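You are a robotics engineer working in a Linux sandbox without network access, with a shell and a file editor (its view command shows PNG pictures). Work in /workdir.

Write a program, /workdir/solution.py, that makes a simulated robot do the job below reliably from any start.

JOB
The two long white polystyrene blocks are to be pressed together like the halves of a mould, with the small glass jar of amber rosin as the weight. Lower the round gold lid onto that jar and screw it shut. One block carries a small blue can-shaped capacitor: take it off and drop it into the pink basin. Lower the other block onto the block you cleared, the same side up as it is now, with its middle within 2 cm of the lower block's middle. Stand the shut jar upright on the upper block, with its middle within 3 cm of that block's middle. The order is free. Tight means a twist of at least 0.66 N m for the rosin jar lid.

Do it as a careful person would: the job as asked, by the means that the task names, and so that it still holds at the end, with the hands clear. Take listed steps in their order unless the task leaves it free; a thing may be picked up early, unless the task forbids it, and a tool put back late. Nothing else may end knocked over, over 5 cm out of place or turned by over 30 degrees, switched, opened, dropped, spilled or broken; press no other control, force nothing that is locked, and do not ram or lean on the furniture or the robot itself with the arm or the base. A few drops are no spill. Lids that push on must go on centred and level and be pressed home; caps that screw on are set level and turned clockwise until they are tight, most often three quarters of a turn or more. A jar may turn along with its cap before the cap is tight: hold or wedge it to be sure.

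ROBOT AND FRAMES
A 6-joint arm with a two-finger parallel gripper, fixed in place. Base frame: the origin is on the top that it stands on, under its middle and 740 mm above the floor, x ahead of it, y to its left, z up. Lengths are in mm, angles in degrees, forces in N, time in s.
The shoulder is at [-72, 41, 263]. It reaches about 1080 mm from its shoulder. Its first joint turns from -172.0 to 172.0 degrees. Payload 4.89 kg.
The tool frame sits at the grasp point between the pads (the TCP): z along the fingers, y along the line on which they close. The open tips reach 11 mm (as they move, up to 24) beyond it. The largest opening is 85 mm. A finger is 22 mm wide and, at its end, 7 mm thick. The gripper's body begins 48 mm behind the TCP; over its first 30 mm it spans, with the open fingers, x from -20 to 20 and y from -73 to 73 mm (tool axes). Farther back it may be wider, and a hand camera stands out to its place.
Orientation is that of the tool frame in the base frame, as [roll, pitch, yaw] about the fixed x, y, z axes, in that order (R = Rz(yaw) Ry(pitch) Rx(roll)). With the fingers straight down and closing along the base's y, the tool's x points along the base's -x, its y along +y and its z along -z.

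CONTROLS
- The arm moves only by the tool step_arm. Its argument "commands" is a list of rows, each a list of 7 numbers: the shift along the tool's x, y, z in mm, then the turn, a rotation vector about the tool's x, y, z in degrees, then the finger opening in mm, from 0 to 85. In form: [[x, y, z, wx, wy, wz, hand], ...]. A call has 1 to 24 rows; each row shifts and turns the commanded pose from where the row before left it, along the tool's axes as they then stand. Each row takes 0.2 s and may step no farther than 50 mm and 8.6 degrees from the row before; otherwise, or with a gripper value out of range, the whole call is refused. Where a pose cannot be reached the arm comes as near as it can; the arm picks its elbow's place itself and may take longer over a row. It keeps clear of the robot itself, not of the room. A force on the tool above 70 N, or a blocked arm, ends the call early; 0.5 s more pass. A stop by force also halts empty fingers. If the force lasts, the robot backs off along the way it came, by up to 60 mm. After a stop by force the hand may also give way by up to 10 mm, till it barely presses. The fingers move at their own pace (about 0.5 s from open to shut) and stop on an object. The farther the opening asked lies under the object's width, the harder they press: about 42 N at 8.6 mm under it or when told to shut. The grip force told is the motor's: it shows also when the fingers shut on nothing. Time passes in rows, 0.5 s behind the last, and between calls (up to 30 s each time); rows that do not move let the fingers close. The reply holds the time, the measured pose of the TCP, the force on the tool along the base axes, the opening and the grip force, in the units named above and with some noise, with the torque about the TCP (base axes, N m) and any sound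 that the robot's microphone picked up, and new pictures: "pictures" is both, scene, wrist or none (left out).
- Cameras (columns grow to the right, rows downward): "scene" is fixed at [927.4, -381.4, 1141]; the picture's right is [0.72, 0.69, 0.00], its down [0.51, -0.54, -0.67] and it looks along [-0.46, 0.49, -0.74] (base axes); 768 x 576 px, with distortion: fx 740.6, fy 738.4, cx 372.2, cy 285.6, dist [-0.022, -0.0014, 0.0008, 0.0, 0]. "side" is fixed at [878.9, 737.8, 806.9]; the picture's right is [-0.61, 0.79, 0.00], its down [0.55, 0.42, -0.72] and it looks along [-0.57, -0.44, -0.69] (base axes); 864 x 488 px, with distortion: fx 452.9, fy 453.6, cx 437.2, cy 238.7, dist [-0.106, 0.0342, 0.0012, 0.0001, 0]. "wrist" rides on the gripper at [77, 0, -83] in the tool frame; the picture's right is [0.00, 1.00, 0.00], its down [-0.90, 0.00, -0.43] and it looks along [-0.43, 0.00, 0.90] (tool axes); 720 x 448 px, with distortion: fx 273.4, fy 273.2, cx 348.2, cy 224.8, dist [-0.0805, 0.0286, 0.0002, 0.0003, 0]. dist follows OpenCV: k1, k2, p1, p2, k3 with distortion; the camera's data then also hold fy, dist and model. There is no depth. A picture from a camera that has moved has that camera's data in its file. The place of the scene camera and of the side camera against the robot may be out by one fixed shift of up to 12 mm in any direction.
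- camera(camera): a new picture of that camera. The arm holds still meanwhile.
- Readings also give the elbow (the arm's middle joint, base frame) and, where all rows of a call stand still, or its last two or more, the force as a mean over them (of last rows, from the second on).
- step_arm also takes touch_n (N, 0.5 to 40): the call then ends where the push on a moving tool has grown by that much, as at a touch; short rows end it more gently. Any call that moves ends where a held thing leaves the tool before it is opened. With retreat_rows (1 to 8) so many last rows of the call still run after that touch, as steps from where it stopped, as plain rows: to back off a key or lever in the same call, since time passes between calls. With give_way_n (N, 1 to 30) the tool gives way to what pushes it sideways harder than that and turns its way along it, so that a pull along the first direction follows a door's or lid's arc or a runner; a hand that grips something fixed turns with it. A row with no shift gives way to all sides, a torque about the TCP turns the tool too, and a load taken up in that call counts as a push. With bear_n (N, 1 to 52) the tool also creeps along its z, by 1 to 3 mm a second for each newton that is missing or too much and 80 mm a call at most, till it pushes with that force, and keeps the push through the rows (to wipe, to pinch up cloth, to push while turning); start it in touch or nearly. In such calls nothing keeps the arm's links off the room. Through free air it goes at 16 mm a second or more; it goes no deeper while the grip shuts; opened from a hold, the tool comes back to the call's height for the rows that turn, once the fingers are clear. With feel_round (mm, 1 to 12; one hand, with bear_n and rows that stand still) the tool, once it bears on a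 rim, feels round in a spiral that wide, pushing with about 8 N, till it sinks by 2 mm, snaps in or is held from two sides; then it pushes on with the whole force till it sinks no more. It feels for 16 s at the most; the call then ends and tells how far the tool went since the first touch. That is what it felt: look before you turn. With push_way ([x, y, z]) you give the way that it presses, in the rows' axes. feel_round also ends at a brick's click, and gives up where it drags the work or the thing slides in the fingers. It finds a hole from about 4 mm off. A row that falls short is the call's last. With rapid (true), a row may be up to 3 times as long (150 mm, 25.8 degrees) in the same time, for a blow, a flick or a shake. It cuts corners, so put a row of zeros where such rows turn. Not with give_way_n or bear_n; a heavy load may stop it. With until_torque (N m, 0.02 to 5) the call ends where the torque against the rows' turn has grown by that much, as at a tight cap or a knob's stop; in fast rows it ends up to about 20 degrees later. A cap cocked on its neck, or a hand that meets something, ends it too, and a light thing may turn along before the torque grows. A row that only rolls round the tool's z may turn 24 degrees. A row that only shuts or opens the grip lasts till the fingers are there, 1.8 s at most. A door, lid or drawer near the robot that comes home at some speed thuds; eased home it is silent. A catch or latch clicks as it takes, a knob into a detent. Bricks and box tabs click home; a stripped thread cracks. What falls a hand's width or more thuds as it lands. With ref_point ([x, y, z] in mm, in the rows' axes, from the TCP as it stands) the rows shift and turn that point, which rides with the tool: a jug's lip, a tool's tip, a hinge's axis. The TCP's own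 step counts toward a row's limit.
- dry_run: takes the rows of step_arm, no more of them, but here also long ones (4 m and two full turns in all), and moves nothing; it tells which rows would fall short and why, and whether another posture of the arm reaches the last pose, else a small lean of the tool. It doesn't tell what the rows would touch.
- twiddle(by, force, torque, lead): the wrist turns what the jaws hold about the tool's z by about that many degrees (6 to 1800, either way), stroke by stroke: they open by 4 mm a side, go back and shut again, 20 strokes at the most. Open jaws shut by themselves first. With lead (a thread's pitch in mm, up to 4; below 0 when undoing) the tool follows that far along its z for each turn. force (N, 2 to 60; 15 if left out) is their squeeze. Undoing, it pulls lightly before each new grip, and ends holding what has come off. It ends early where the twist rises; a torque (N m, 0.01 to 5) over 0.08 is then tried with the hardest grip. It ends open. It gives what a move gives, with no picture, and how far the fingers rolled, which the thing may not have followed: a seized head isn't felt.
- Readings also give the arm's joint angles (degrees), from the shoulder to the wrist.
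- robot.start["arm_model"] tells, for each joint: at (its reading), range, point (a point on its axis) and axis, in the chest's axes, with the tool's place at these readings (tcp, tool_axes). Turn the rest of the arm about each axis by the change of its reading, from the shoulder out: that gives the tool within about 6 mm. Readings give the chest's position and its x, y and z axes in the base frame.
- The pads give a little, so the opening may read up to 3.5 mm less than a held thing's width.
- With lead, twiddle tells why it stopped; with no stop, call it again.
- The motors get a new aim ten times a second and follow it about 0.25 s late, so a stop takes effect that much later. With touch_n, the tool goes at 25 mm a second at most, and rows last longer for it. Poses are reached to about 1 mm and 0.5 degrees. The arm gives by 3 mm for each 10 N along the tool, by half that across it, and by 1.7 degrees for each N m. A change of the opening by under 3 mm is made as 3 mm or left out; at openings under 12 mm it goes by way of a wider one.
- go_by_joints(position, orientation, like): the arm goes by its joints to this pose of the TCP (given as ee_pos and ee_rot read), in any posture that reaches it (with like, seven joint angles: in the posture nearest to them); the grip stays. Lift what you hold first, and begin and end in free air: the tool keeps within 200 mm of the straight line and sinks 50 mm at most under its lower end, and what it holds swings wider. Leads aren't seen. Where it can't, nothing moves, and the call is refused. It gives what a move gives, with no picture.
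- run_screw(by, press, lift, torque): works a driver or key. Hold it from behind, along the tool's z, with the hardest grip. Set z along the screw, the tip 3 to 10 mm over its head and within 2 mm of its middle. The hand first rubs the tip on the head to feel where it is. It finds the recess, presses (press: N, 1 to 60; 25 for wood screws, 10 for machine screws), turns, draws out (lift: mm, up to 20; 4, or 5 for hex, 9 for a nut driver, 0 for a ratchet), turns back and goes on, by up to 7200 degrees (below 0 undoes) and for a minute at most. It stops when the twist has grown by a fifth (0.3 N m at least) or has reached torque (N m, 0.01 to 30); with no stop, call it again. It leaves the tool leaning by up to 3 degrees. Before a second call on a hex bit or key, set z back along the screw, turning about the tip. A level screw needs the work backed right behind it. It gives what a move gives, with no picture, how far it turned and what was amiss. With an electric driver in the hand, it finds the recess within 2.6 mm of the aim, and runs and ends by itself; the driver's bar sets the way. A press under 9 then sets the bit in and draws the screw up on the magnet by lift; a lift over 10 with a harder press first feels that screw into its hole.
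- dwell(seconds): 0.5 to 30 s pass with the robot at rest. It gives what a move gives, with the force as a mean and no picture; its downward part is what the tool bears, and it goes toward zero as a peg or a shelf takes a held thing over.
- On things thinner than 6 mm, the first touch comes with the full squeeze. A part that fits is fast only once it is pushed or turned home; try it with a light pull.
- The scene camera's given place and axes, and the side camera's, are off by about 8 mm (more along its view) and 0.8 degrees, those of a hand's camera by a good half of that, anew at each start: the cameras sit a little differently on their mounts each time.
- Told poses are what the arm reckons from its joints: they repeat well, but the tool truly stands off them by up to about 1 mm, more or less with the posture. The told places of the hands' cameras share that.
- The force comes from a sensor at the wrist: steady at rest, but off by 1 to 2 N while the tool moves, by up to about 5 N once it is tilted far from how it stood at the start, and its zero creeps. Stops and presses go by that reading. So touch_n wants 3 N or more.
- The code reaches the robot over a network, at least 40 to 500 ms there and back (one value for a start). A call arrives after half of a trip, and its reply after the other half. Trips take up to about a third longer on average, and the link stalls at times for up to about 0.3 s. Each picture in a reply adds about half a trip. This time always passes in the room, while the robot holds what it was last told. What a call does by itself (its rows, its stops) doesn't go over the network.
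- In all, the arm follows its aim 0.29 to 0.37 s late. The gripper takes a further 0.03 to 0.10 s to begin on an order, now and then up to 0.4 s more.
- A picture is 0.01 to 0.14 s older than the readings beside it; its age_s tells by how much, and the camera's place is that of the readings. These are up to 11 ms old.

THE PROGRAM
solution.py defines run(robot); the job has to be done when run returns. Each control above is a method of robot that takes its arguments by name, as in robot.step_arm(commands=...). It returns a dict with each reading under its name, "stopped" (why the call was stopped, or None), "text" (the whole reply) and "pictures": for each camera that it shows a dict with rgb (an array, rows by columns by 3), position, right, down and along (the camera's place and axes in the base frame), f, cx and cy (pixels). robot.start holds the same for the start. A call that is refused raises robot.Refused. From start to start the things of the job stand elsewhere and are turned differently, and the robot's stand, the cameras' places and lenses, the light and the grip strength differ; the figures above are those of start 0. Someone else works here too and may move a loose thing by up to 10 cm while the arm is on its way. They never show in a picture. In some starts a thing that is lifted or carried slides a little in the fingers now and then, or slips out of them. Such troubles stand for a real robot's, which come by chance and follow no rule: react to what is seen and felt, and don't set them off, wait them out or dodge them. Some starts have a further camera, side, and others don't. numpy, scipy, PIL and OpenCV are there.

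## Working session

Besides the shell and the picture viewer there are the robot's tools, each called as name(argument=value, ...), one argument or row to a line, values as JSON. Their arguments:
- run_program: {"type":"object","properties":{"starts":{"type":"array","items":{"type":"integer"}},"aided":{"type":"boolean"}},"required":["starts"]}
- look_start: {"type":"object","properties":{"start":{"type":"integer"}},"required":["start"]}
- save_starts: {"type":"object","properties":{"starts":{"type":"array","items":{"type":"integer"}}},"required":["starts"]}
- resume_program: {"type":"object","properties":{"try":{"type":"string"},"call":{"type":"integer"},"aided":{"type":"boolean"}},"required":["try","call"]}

Start 0 reads:
time_s: 0.0
ee_pos: [88.3, 543.2, 400.1]
ee_rot: [180.0, 0.1, -180.0]
contact_force: [0.0, 0.0, 0.0]
torque: [0.0, 0.0, 0.0]
opening: 85.2
grasp_force: 0.0
joint angles: [72.8, 5.1, 0.0, 91.4, 96.5, 90.1, 72.8]
elbow: [64.0, 37.9, 686.2]
chest position: [-0.1, -0.2, 262.9]
chest axes: [[1.0, 0.0, 0.0], [0.0, 1.0, 0.0], [0.0, 0.0, 1.0]]
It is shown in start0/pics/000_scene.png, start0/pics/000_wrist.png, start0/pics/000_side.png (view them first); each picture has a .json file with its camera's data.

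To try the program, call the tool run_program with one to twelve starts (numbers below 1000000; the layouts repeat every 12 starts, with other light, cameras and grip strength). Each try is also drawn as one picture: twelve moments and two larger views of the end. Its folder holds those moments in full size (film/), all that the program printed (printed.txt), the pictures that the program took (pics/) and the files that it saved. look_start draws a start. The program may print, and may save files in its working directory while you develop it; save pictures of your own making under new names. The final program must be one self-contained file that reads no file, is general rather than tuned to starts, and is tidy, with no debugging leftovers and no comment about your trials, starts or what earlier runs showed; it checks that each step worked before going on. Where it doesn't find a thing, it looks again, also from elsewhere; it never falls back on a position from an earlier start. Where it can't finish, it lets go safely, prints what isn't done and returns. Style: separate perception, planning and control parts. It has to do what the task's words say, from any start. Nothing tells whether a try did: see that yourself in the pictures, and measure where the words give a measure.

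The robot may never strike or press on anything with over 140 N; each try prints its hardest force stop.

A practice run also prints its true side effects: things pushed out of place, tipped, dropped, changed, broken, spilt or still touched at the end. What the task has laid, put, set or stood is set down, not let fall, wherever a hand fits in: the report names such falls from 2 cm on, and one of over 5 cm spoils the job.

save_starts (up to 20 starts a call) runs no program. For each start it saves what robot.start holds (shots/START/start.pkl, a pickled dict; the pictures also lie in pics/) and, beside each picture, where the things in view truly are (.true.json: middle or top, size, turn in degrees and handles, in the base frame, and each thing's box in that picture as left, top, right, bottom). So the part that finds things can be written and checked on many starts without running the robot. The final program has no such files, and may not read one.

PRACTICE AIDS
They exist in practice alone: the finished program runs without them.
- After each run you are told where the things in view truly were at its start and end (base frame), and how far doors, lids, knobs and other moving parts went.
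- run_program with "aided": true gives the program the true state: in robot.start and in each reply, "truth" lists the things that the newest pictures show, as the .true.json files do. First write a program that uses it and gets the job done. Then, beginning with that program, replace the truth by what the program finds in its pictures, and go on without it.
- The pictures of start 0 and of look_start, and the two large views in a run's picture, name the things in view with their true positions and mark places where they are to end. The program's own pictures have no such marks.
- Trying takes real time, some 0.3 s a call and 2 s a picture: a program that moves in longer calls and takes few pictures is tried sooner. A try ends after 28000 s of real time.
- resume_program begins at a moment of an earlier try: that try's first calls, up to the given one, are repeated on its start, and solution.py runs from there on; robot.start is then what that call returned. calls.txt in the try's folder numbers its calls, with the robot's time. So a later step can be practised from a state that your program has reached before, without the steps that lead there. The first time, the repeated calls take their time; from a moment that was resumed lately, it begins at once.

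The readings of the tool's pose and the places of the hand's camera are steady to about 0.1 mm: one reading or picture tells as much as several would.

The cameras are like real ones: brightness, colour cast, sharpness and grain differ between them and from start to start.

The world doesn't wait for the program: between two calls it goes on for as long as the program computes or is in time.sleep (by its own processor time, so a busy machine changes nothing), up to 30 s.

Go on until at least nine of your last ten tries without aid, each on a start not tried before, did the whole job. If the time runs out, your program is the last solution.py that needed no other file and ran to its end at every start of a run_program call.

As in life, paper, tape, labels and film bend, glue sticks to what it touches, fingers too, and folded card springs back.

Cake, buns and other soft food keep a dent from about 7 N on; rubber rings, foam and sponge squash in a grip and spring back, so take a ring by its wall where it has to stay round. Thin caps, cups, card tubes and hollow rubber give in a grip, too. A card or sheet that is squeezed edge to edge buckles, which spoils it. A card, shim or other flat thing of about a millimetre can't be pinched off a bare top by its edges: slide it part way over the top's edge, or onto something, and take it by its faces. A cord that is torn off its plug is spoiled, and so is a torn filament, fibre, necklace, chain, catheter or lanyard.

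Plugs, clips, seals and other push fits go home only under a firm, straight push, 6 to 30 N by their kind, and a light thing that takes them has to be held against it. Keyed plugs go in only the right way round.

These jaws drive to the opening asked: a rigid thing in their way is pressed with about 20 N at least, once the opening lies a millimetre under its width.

```bash
cd /workdir; ls -laR . | head -50; nproc; free -g; python3 -c "import cv2, scipy, numpy; print(cv2.__version__, scipy.__version__, numpy.__version__)"; pip list 2>/dev/null
```

```text
.:
total 16
drwxr-xr-x  4 agent agent 4096 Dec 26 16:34 .
drwxr-xr-x 22 root  root  4096 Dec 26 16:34 ..
drwxr-xr-x  2 agent agent 4096 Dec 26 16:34 pics
drwxr-xr-x  3 agent agent 4096 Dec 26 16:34 start0

./pics:
total 8
drwxr-xr-x 2 agent agent 4096 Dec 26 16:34 .
drwxr-xr-x 4 agent agent 4096 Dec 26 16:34 ..

./start0:
total 12
drwxr-xr-x 3 agent agent 4096 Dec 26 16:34 .
drwxr-xr-x 4 agent agent 4096 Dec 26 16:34 ..
drwxr-xr-x 2 agent agent 4096 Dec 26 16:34 pics

./start0/pics:
total 1748
drwxr-xr-x 2 agent agent   4096 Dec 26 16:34 .
drwxr-xr-x 3 agent agent   4096 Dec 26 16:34 ..
-rw-r--r-- 1 agent agent    270 Jan  1  1970 000_scene.json
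-rw-r--r-- 1 agent agent 644136 Jan  1  1970 000_scene.png
-rw-r--r-- 1 agent agent    271 Jan  1  1970 000_side.json
-rw-r--r-- 1 agent agent 699923 Jan  1  1970 000_side.png
-rw-r--r-- 1 agent agent    269 Jan  1  1970 000_wrist.json
-rw-r--r-- 1 agent agent 419390 Jan  1  1970 000_wrist.png
2
               total        used        free      shared  buff/cache   available
Mem:               3           0           3           0           0           3
Swap:              0           0           0
4.12.0 1.16.1 2.3.5
```

View /workdir/start0/pics/000_scene.png

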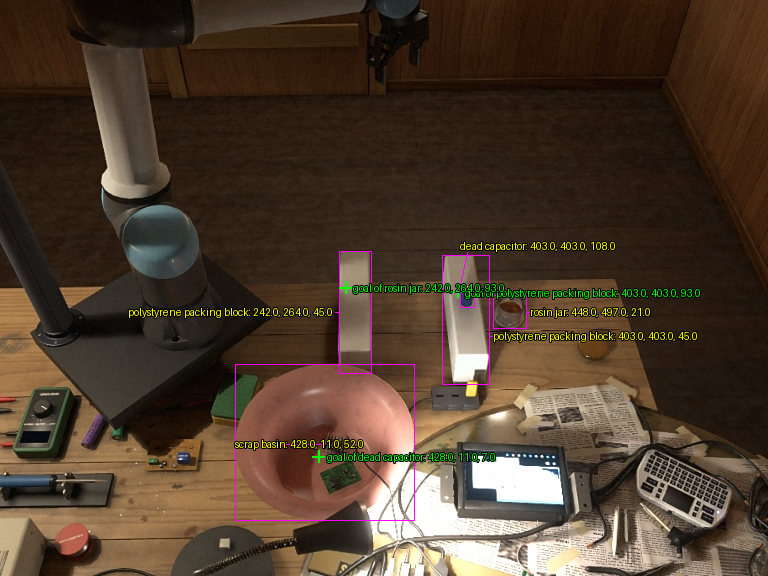

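View /workdir/start0/pics/000_wrist.png

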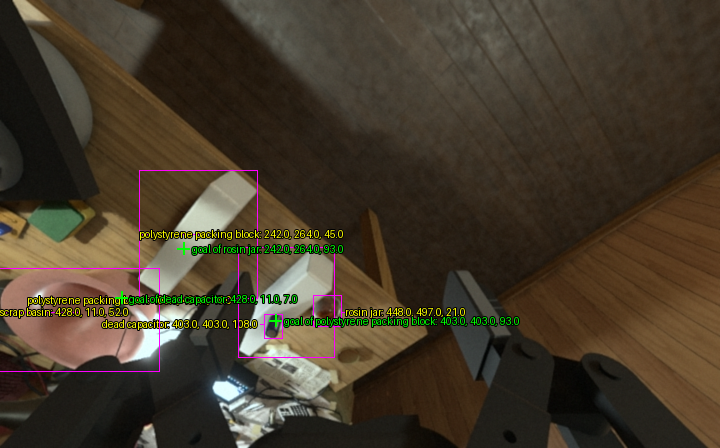

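View /workdir/start0/pics/000_side.png

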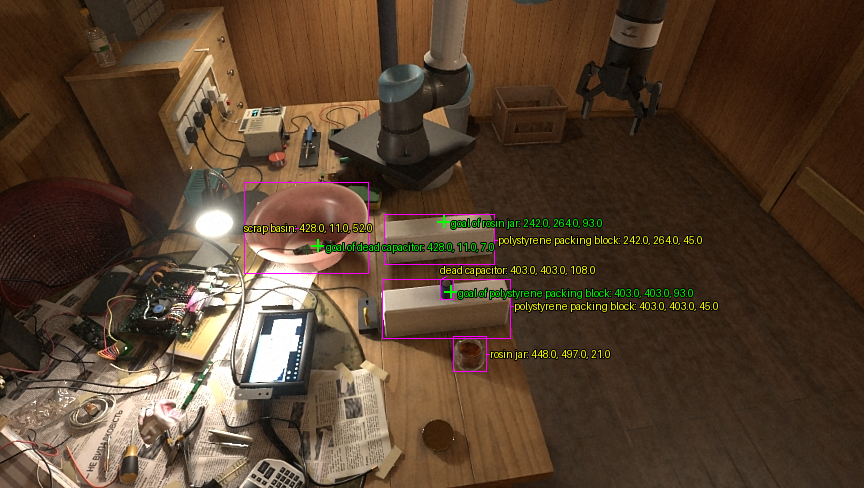

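save_starts(
  starts=[0,1,2,3,4,5,6,7,8,9,10,11,12,13,14,15,16,17,18,19],
)

```text
shots/0: start.pkl, pics/000_scene.true.json, pics/000_wrist.true.json, pics/000_side.true.json
shots/1: start.pkl, pics/000_scene.true.json, pics/000_wrist.true.json, pics/000_side.true.json
shots/2: start.pkl, pics/000_scene.true.json, pics/000_wrist.true.json, pics/000_side.true.json
shots/3: start.pkl, pics/000_scene.true.json, pics/000_wrist.true.json, pics/000_side.true.json
shots/4: start.pkl, pics/000_scene.true.json, pics/000_wrist.true.json, pics/000_side.true.json
shots/5: start.pkl, pics/000_scene.true.json, pics/000_wrist.true.json, pics/000_side.true.json
shots/6: start.pkl, pics/000_scene.true.json, pics/000_wrist.true.json, pics/000_side.true.json
shots/7: start.pkl, pics/000_scene.true.json, pics/000_wrist.true.json, pics/000_side.true.json
shots/8: start.pkl, pics/000_scene.true.json, pics/000_wrist.true.json, pics/000_side.true.json
shots/9: start.pkl, pics/000_scene.true.json, pics/000_wrist.true.json, pics/000_side.true.json
shots/10: start.pkl, pics/000_scene.true.json, pics/000_wrist.true.json, pics/000_side.true.json
shots/11: start.pkl, pics/000_scene.true.json, pics/000_wrist.true.json, pics/000_side.true.json
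shots/12: start.pkl, pics/000_scene.true.json, pics/000_wrist.true.json, pics/000_side.true.json
shots/13: start.pkl, pics/000_scene.true.json, pics/000_wrist.true.json, pics/000_side.true.json
shots/14: start.pkl, pics/000_scene.true.json, pics/000_wrist.true.json, pics/000_side.true.json
shots/15: start.pkl, pics/000_scene.true.json, pics/000_wrist.true.json, pics/000_side.true.json
shots/16: start.pkl, pics/000_scene.true.json, pics/000_wrist.true.json, pics/000_side.true.json
shots/17: start.pkl, pics/000_scene.true.json, pics/000_wrist.true.json, pics/000_side.true.json
shots/18: start.pkl, pics/000_scene.true.json, pics/000_wrist.true.json, pics/000_side.true.json
shots/19: start.pkl, pics/000_scene.true.json, pics/000_wrist.true.json, pics/000_side.true.json
```

```bash
cd /workdir; cat start0/pics/*.json; ls -R shots | head -40
```

```text
{"position": [927.4, -381.4, 1141.0], "right": [0.7233, 0.6906, 0.0], "down": [0.5118, -0.536, -0.6714], "along": [-0.4637, 0.4856, -0.7411], "f": 740.6, "cx": 372.2, "cy": 285.6, "fy": 738.4, "dist": [-0.022, -0.0014, 0.0008, 0.0, 0], "model": "radial", "age_s": 0.091}{"position": [878.9, 737.8, 806.9], "right": [-0.6083, 0.7937, 0.0], "down": [0.5513, 0.4225, -0.7194], "along": [-0.571, -0.4376, -0.6946], "f": 452.9, "cx": 437.2, "cy": 238.7, "fy": 453.6, "dist": [-0.106, 0.0342, 0.0012, 0.0001, 0], "model": "radial", "age_s": 0.081}{"position": [11.6, 543.9, 484.0], "right": [0.0013, 1.0, 0.0015], "down": [0.9017, -0.0018, 0.4324], "along": [0.4324, 0.0008, -0.9017], "f": 273.4, "cx": 348.2, "cy": 224.8, "fy": 273.2, "dist": [-0.0805, 0.0286, 0.0002, 0.0003, 0], "model": "radial", "age_s": 0.046}shots:
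0
1
10
11
12
13
14
15
16
17
18
19
2
3
4
5
6
7
8
9

shots/0:
pics
start.pkl

shots/0/pics:
000_scene.json
000_scene.png
000_scene.true.json
000_side.json
000_side.png
000_side.true.json
000_wrist.json
000_wrist.png
000_wrist.true.json

shots/1:
pics
start.pkl
```

```bash
cd /workdir; cat shots/0/pics/000_scene.true.json; echo; cat shots/0/pics/000_side.true.json; echo; cat shots/0/pics/000_wrist.true.json; python3 -c "
import pickle
s=pickle.load(open('shots/0/start.pkl','rb'))
for k,v in s.items():
    if k=='pictures':
        for c,p in v.items(): print(c,{a:(b if a!='rgb' else b.shape) for a,b in p.items()})
    else: print(k,v)
"
```

```text
{"time_s": 0.0, "things": [{"name": "rosin jar", "centre": [448.0, 497.0, 21.0], "size": [64.0, 64.0, 41.0], "yaw": -136.0, "tilt": 0, "foot_top_z": [0.0, 41.0], "box": [493, 295, 526, 328]}, {"name": "dead capacitor", "centre": [403.0, 403.0, 108.0], "size": [25.0, 25.0, 36.0], "yaw": -135.0, "tilt": 0, "foot_top_z": [90.0, 126.0], "box": [460, 285, 474, 307]}, {"name": "scrap basin", "centre": [428.0, 11.0, 52.0], "size": [290.0, 283.0, 103.0], "yaw": -135.0, "tilt": 0, "foot_top_z": [0.0, 103.0], "box": [235, 364, 414, 520]}, {"name": "polystyrene packing block", "centre": [242.0, 264.0, 45.0], "size": [60.0, 260.0, 90.0], "yaw": -135.0, "tilt": 0, "foot_top_z": [0.0, 90.0], "box": [339, 251, 371, 373]}, {"name": "polystyrene packing block", "centre": [403.0, 403.0, 45.0], "size": [60.0, 260.0, 90.0], "yaw": -135.0, "tilt": 0, "foot_top_z": [0.0, 90.0], "box": [442, 255, 489, 384]}]}
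{"time_s": 0.0, "things": [{"name": "rosin jar", "centre": [448.0, 497.0, 21.0], "size": [64.0, 64.0, 41.0], "yaw": -136.0, "tilt": 0, "foot_top_z": [0.0, 41.0], "box": [453, 336, 486, 371]}, {"name": "dead capacitor", "centre": [403.0, 403.0, 108.0], "size": [25.0, 25.0, 36.0], "yaw": -135.0, "tilt": 0, "foot_top_z": [90.0, 126.0], "box": [440, 279, 453, 299]}, {"name": "scrap basin", "centre": [428.0, 11.0, 52.0], "size": [290.0, 283.0, 103.0], "yaw": -135.0, "tilt": 0, "foot_top_z": [0.0, 103.0], "box": [244, 182, 368, 273]}, {"name": "polystyrene packing block", "centre": [242.0, 264.0, 45.0], "size": [60.0, 260.0, 90.0], "yaw": -135.0, "tilt": 0, "foot_top_z": [0.0, 90.0], "box": [384, 214, 494, 264]}, {"name": "polystyrene packing block", "centre": [403.0, 403.0, 45.0], "size": [60.0, 260.0, 90.0], "yaw": -135.0, "tilt": 0, "foot_top_z": [0.0, 90.0], "box": [382, 279, 510, 338]}]}
{"time_s": 0.0, "things": [{"name": "rosin jar", "centre": [448.0, 497.0, 21.0], "size": [64.0, 64.0, 41.0], "yaw": -136.0, "tilt": 0, "foot_top_z": [0.0, 41.0], "box": [313, 295, 341, 326]}, {"name": "dead capacitor", "centre": [403.0, 403.0, 108.0], "size": [25.0, 25.0, 36.0], "yaw": -135.0, "tilt": 0, "foot_top_z": [90.0, 126.0], "box": [264, 314, 282, 338]}, {"name": "scrap basin", "centre": [428.0, 11.0, 52.0], "size": [290.0, 283.0, 103.0], "yaw": -135.0, "tilt": 0, "foot_top_z": [0.0, 103.0], "box": [-2, 268, 159, 371]}, {"name": "polystyrene packing block", "centre": [242.0, 264.0, 45.0], "size": [60.0, 260.0, 90.0], "yaw": -135.0, "tilt": 0, "foot_top_z": [0.0, 90.0], "box": [139, 170, 257, 298]}, {"name": "polystyrene packing block", "centre": [403.0, 403.0, 45.0], "size": [60.0, 260.0, 90.0], "yaw": -135.0, "tilt": 0, "foot_top_z": [0.0, 90.0], "box": [238, 247, 334, 357]}]}stopped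 None
text time_s: 0.0
ee_pos: [88.3, 543.2, 400.1]
ee_rot: [180.0, 0.1, -180.0]
contact_force: [0.0, 0.0, 0.0]
torque: [0.0, 0.0, 0.0]
opening: 85.2
grasp_force: 0.0
joint angles: [72.8, 5.1, 0.0, 91.4, 96.5, 90.1, 72.8]
elbow: [64.0, 37.9, 686.2]
chest position: [-0.1, -0.2, 262.9]
chest axes: [[1.0, 0.0, 0.0], [0.0, 1.0, 0.0], [0.0, 0.0, 1.0]]
time_s 0.0
ee_pos [88.3, 543.2, 400.1]
ee_rot [180.0, 0.1, -180.0]
contact_force [0.0, 0.0, 0.0]
torque [0.0, 0.0, 0.0]
opening 85.2
grasp_force 0.0
joint angles [72.8, 5.1, 0.0, 91.4, 96.5, 90.1, 72.8]
elbow [64.0, 37.9, 686.2]
chest position [-0.1, -0.2, 262.9]
chest axes [[1.0, 0.0, 0.0], [0.0, 1.0, 0.0], [0.0, 0.0, 1.0]]
scene {'position': array([ 927.4, -381.4, 1141. ]), 'right': array([0.7233, 0.6906, 0.    ]), 'down': array([ 0.5118, -0.536 , -0.6714]), 'along': array([-0.4637,  0.4856, -0.7411]), 'f': 740.6, 'cx': 372.2, 'cy': 285.6, 'fy': 738.4, 'dist': array([-0.022 , -0.0014,  0.0008,  0.    ,  0.    ]), 'model': 'radial', 'age_s': 0.091, 'rgb': (576, 768, 3)}
wrist {'position': array([ 11.6, 543.9, 484. ]), 'right': array([0.0013, 1.    , 0.0015]), 'down': array([ 0.9017, -0.0018,  0.4324]), 'along': array([ 4.324e-01,  8.000e-04, -9.017e-01]), 'f': 273.4, 'cx': 348.2, 'cy': 224.8, 'fy': 273.2, 'dist': array([-0.0805,  0.0286,  0.0002,  0.0003,  0.    ]), 'model': 'radial', 'age_s': 0.046, 'rgb': (448, 720, 3)}
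side {'position': array([878.9, 737.8, 806.9]), 'right': array([-0.6083,  0.7937,  0.    ]), 'down': array([ 0.5513,  0.4225, -0.7194]), 'along': array([-0.571 , -0.4376, -0.6946]), 'f': 452.9, 'cx': 437.2, 'cy': 238.7, 'fy': 453.6, 'dist': array([-1.06e-01,  3.42e-02,  1.20e-03,  1.00e-04,  0.00e+00]), 'model': 'radial', 'age_s': 0.081, 'rgb': (488, 864, 3)}
arm_model {'at': [72.79, 5.06, 0.0, 91.39, 96.49, 90.1, 72.82], 'range': [[-170.0, 170.0], [-95.0, 112.0], [0.0, 0.0], [2.0, 164.0], [-66.0, 273.0], [-170.0, 170.0], [-175.0, 175.0]], 'point': [[60.0, 0.0, 0.0], [-71.8, 40.8, 0.0], [-71.8, 40.8, 0.0], [64.4, 37.9, 423.4], [179.7, 410.0, 379.3], [58.4, 447.6, 379.3], [88.1, 543.1, 279.3]], 'axis': [[0.0, 0.0, 1.0], [-0.9552, 0.2959, 0.0], [0.0, 0.0, 0.0], [-0.9552, 0.2959, 0.0], [0.9552, -0.2959, 0.0], [-0.2959, -0.9552, -0.0005], [0.0018, 0.0, -1.0]], 'slides': [False, False, False, False, False, False, False], 'tcp': [88.4, 543.1, 137.3], 'tool_axes': [[-1.0, 0.0005, -0.0018], [0.0005, 1.0, 0.0], [0.0018, 0.0, -1.0]]}
```

```bash
cd /workdir; mkdir -p tmp; python3 -c "
import cv2,numpy as np
for g in range(3):
    ims=[cv2.imread(f'shots/{i}/pics/000_scene.png') for i in range(g*4,g*4+4)]
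    print([i.shape for i in ims])
    ims=[cv2.resize(i,(768,576)) for i in ims]
    cv2.imwrite(f'tmp/sc{g}.png',np.vstack([np.hstack(ims[:2]),np.hstack(ims[2:])]))
"
```

```text
[(576, 768, 3), (576, 768, 3), (576, 768, 3), (576, 768, 3)]
[(576, 768, 3), (576, 768, 3), (576, 768, 3), (576, 768, 3)]
[(576, 768, 3), (576, 768, 3), (576, 768, 3), (576, 768, 3)]
```

View /workdir/tmp/sc0.png

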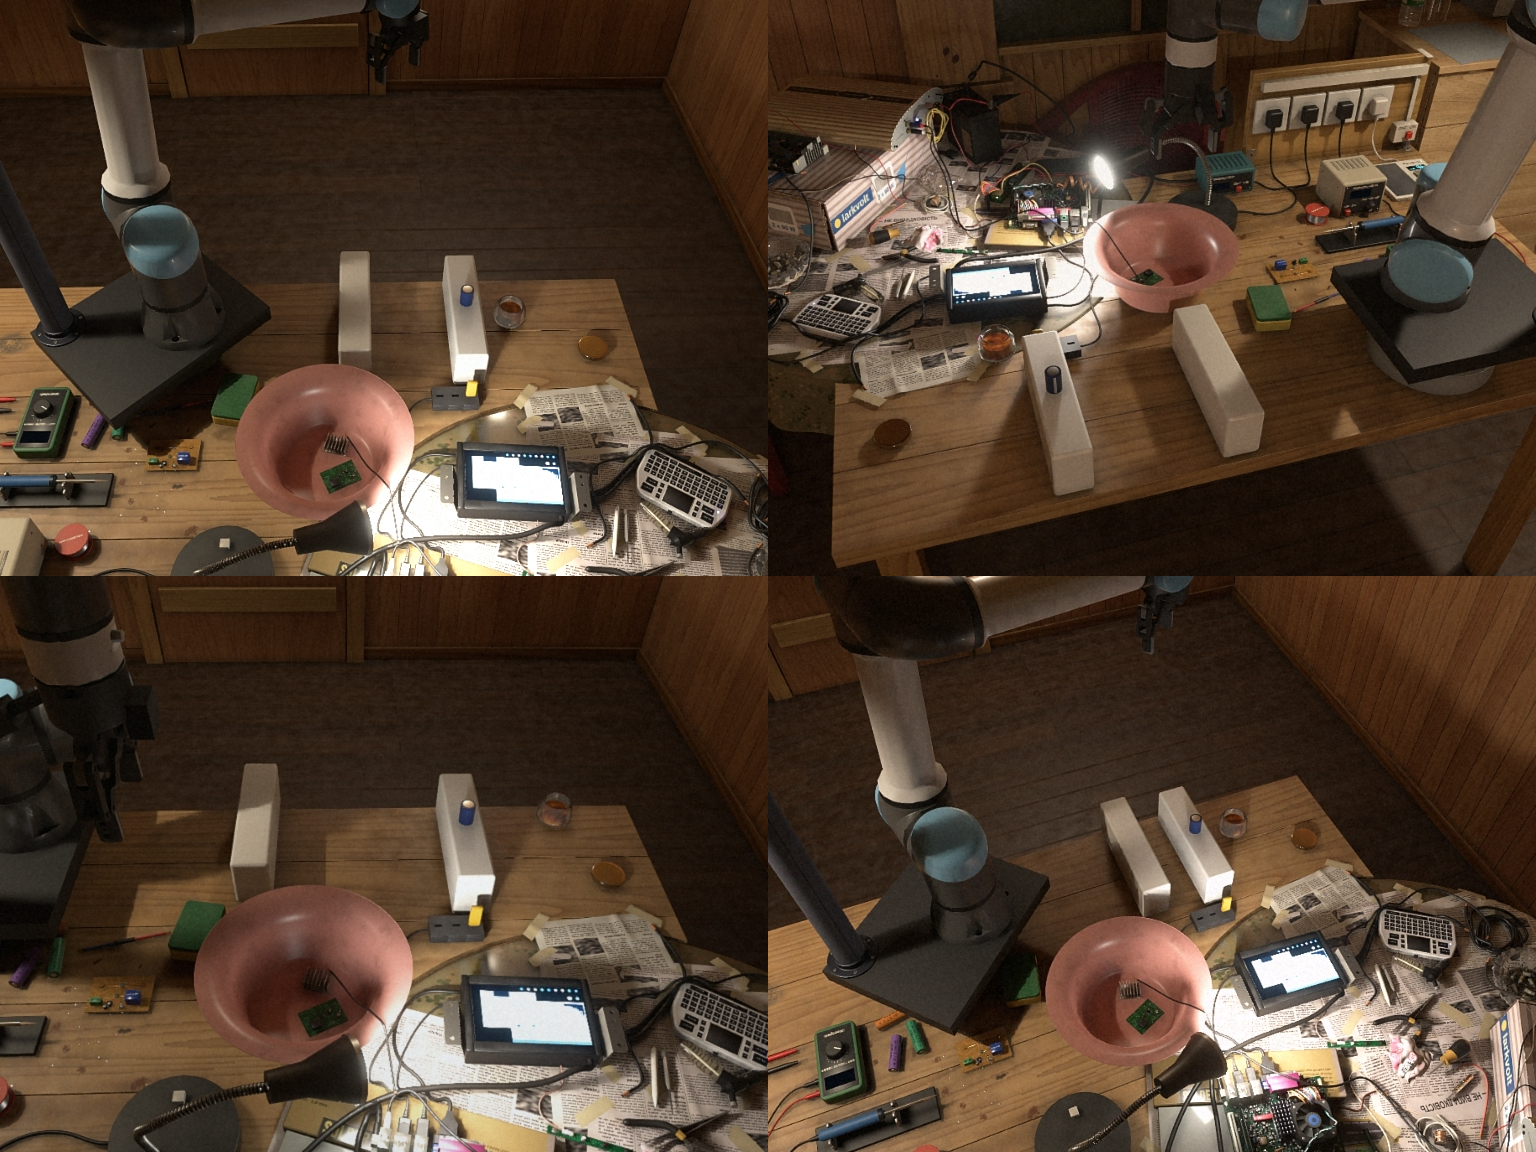

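View /workdir/tmp/sc1.png

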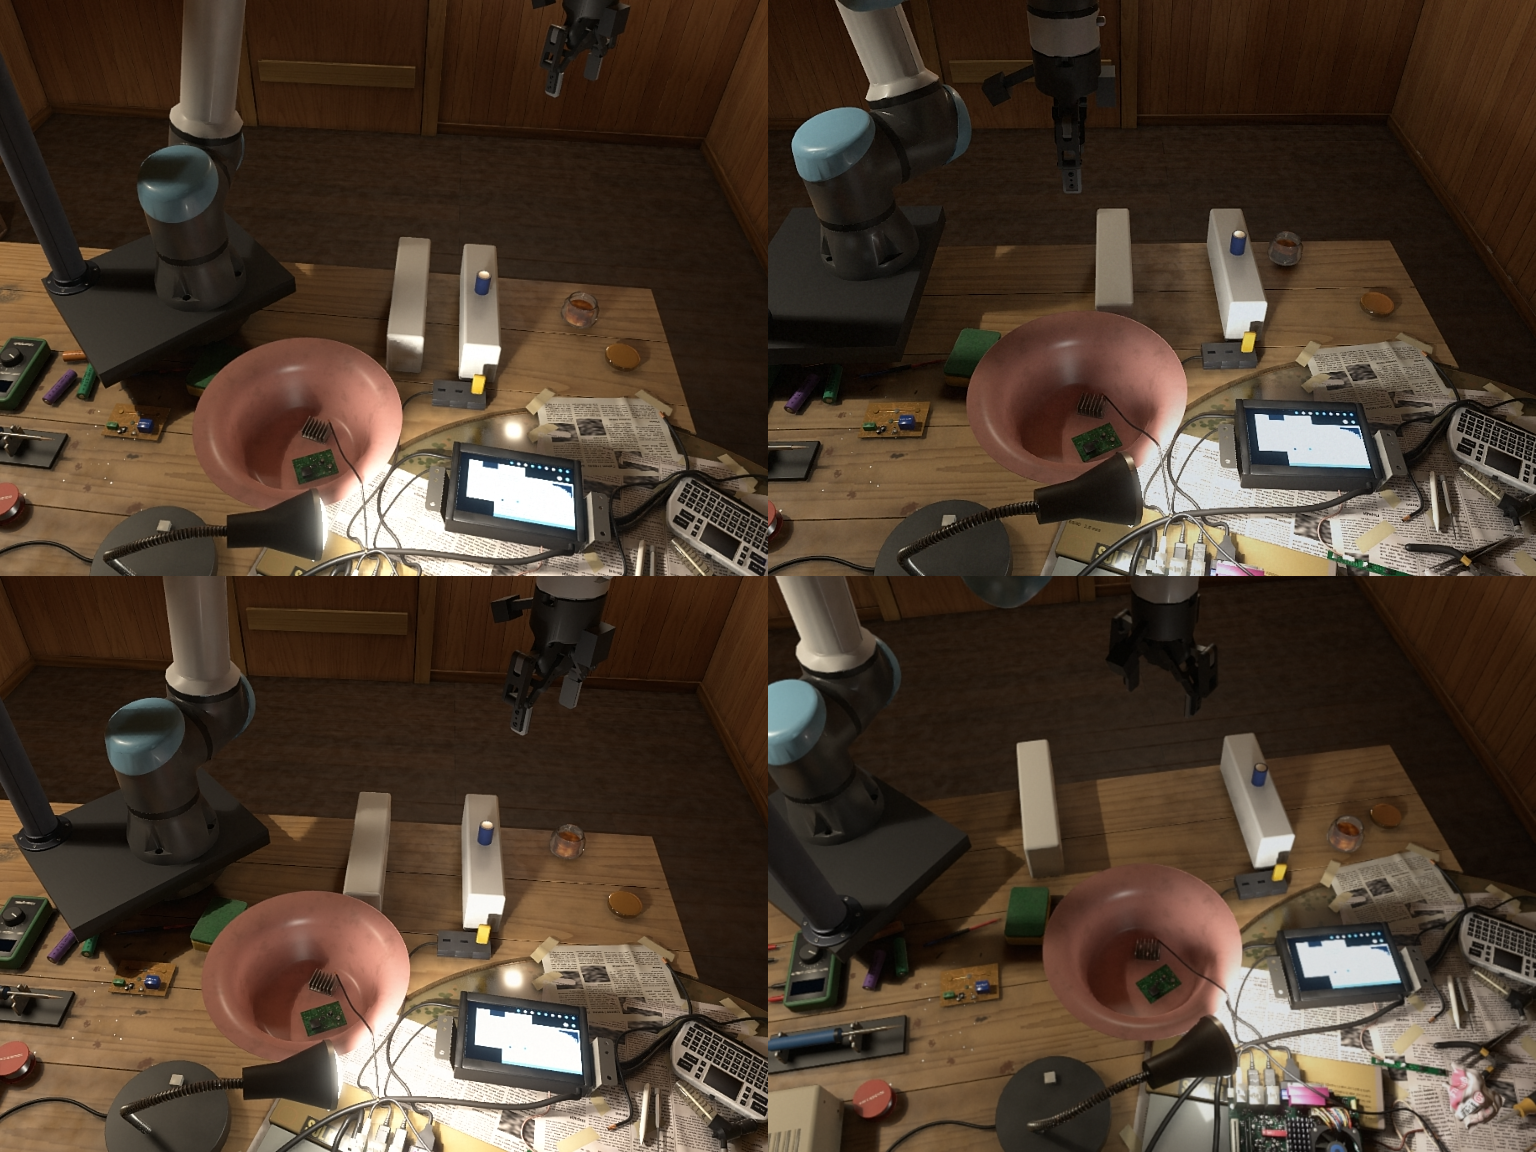

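View /workdir/tmp/sc2.png

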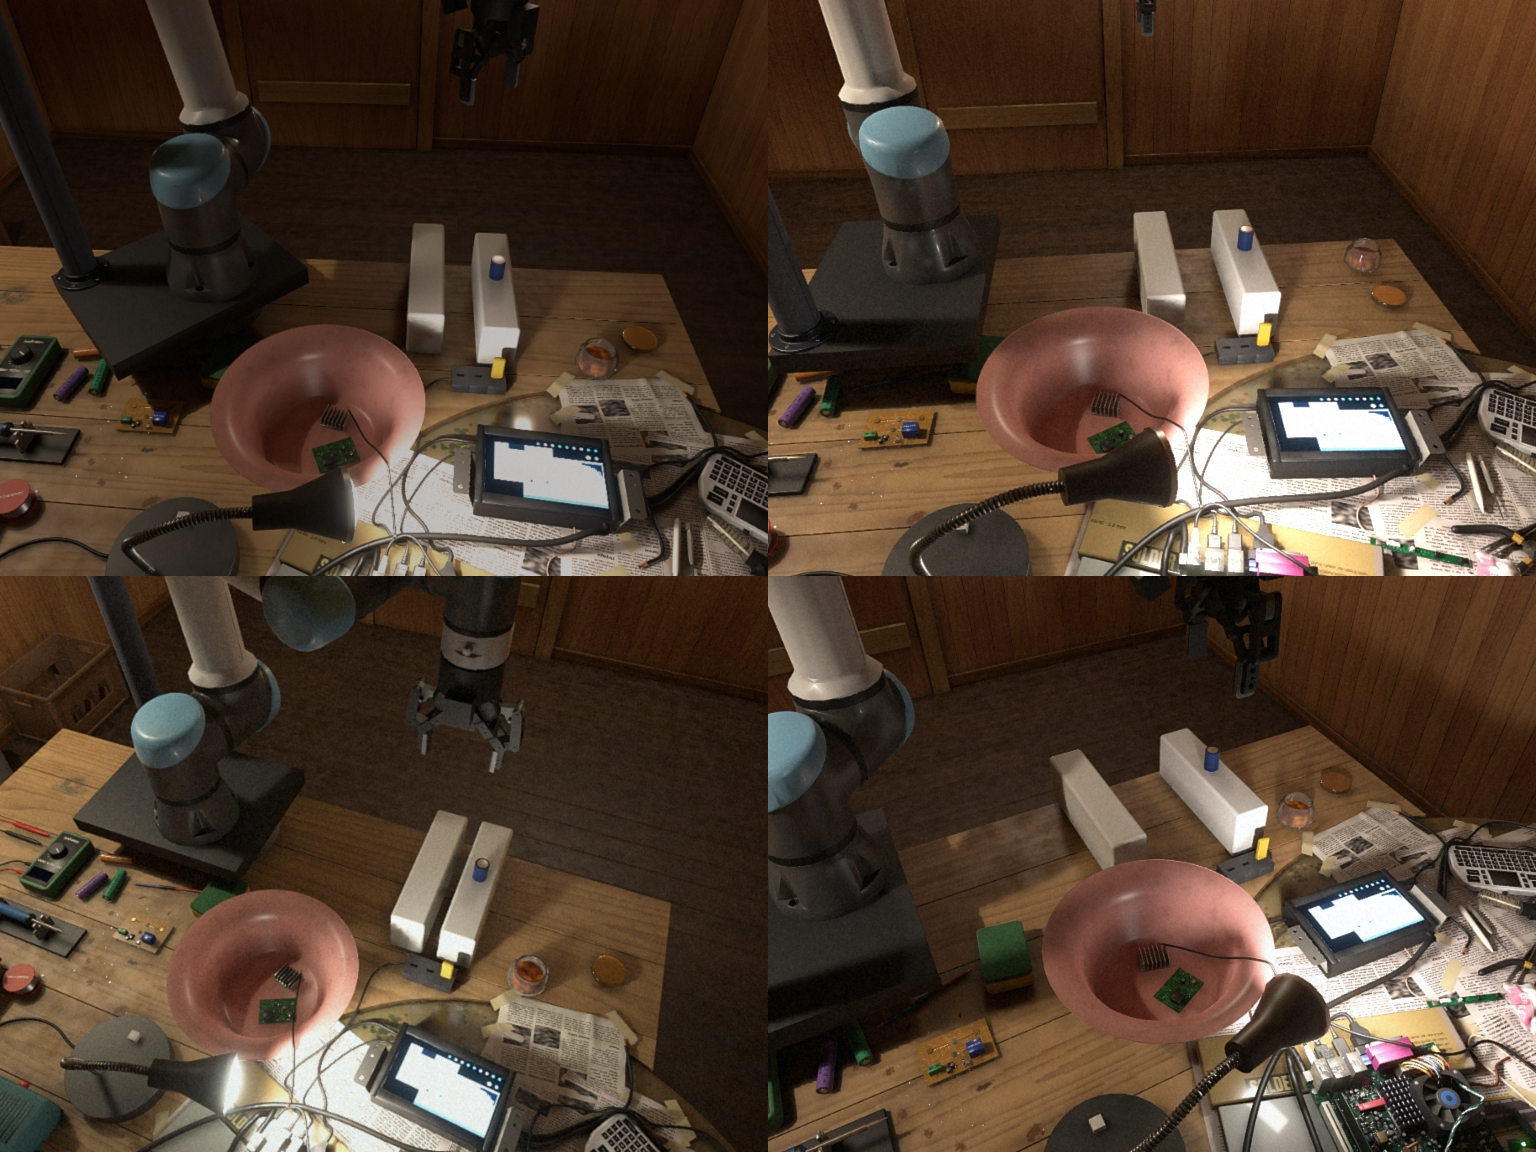

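```bash
cd /workdir; python3 -c "
import json,pickle
for i in range(20):
    s=pickle.load(open(f'shots/{i}/start.pkl','rb'))
    print(i,s['ee_pos'],s['ee_rot'],s['joint angles'],list(s['pictures']), s['pictures']['scene']['position'], s['chest position'])
    seen={}
    for c in s['pictures']:
        for t in json.load(open(f'shots/{i}/pics/000_{c}.true.json'))['things']:
            seen[(t['name'],tuple(t['centre']))]=t
    for t in seen.values(): print('    ',t['name'],t['centre'],t['size'],t['yaw'],t['foot_top_z'])
"
```

```text
0 [88.3, 543.2, 400.1] [180.0, 0.1, -180.0] [72.8, 5.1, 0.0, 91.4, 96.5, 90.1, 72.8] ['scene', 'wrist', 'side'] [ 927.4 -381.4 1141. ] [-0.1, -0.2, 262.9]
     rosin jar [448.0, 497.0, 21.0] [64.0, 64.0, 41.0] -136.0 [0.0, 41.0]
     dead capacitor [403.0, 403.0, 108.0] [25.0, 25.0, 36.0] -135.0 [90.0, 126.0]
     scrap basin [428.0, 11.0, 52.0] [290.0, 283.0, 103.0] -135.0 [0.0, 103.0]
     polystyrene packing block [242.0, 264.0, 45.0] [60.0, 260.0, 90.0] -135.0 [0.0, 90.0]
     polystyrene packing block [403.0, 403.0, 45.0] [60.0, 260.0, 90.0] -135.0 [0.0, 90.0]
1 [234.2, 395.5, 336.0] [-180.0, 0.0, -180.0] [48.2, -9.1, 0.0, 114.6, 105.5, 90.0, 48.1] ['scene', 'wrist', 'side'] [-794.3  776.9  940.2] [-0.1, -0.1, 263.1]
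     rosin jar [197.0, 737.0, 21.0] [64.0, 64.0, 41.0] 1.0 [0.0, 41.0]
     dead capacitor [0.0, 670.0, 108.0] [25.0, 25.0, 36.0] -90.0 [90.0, 126.0]
     scrap basin [295.0, 410.0, 52.0] [290.0, 283.0, 103.0] -90.0 [0.0, 103.0]
     polystyrene packing block [0.0, 410.0, 45.0] [60.0, 260.0, 90.0] -90.0 [0.0, 90.0]
     polystyrene packing block [0.0, 670.0, 45.0] [60.0, 260.0, 90.0] -90.0 [0.0, 90.0]Traceback (most recent call last):
  File "<string>", line 10, in <module>
    for t in seen.values(): print('    ',t['name'],t['centre'],t['size'],t['yaw'],t['foot_top_z'])
                                                               ~^^^^^^^^
KeyError: 'size'
```

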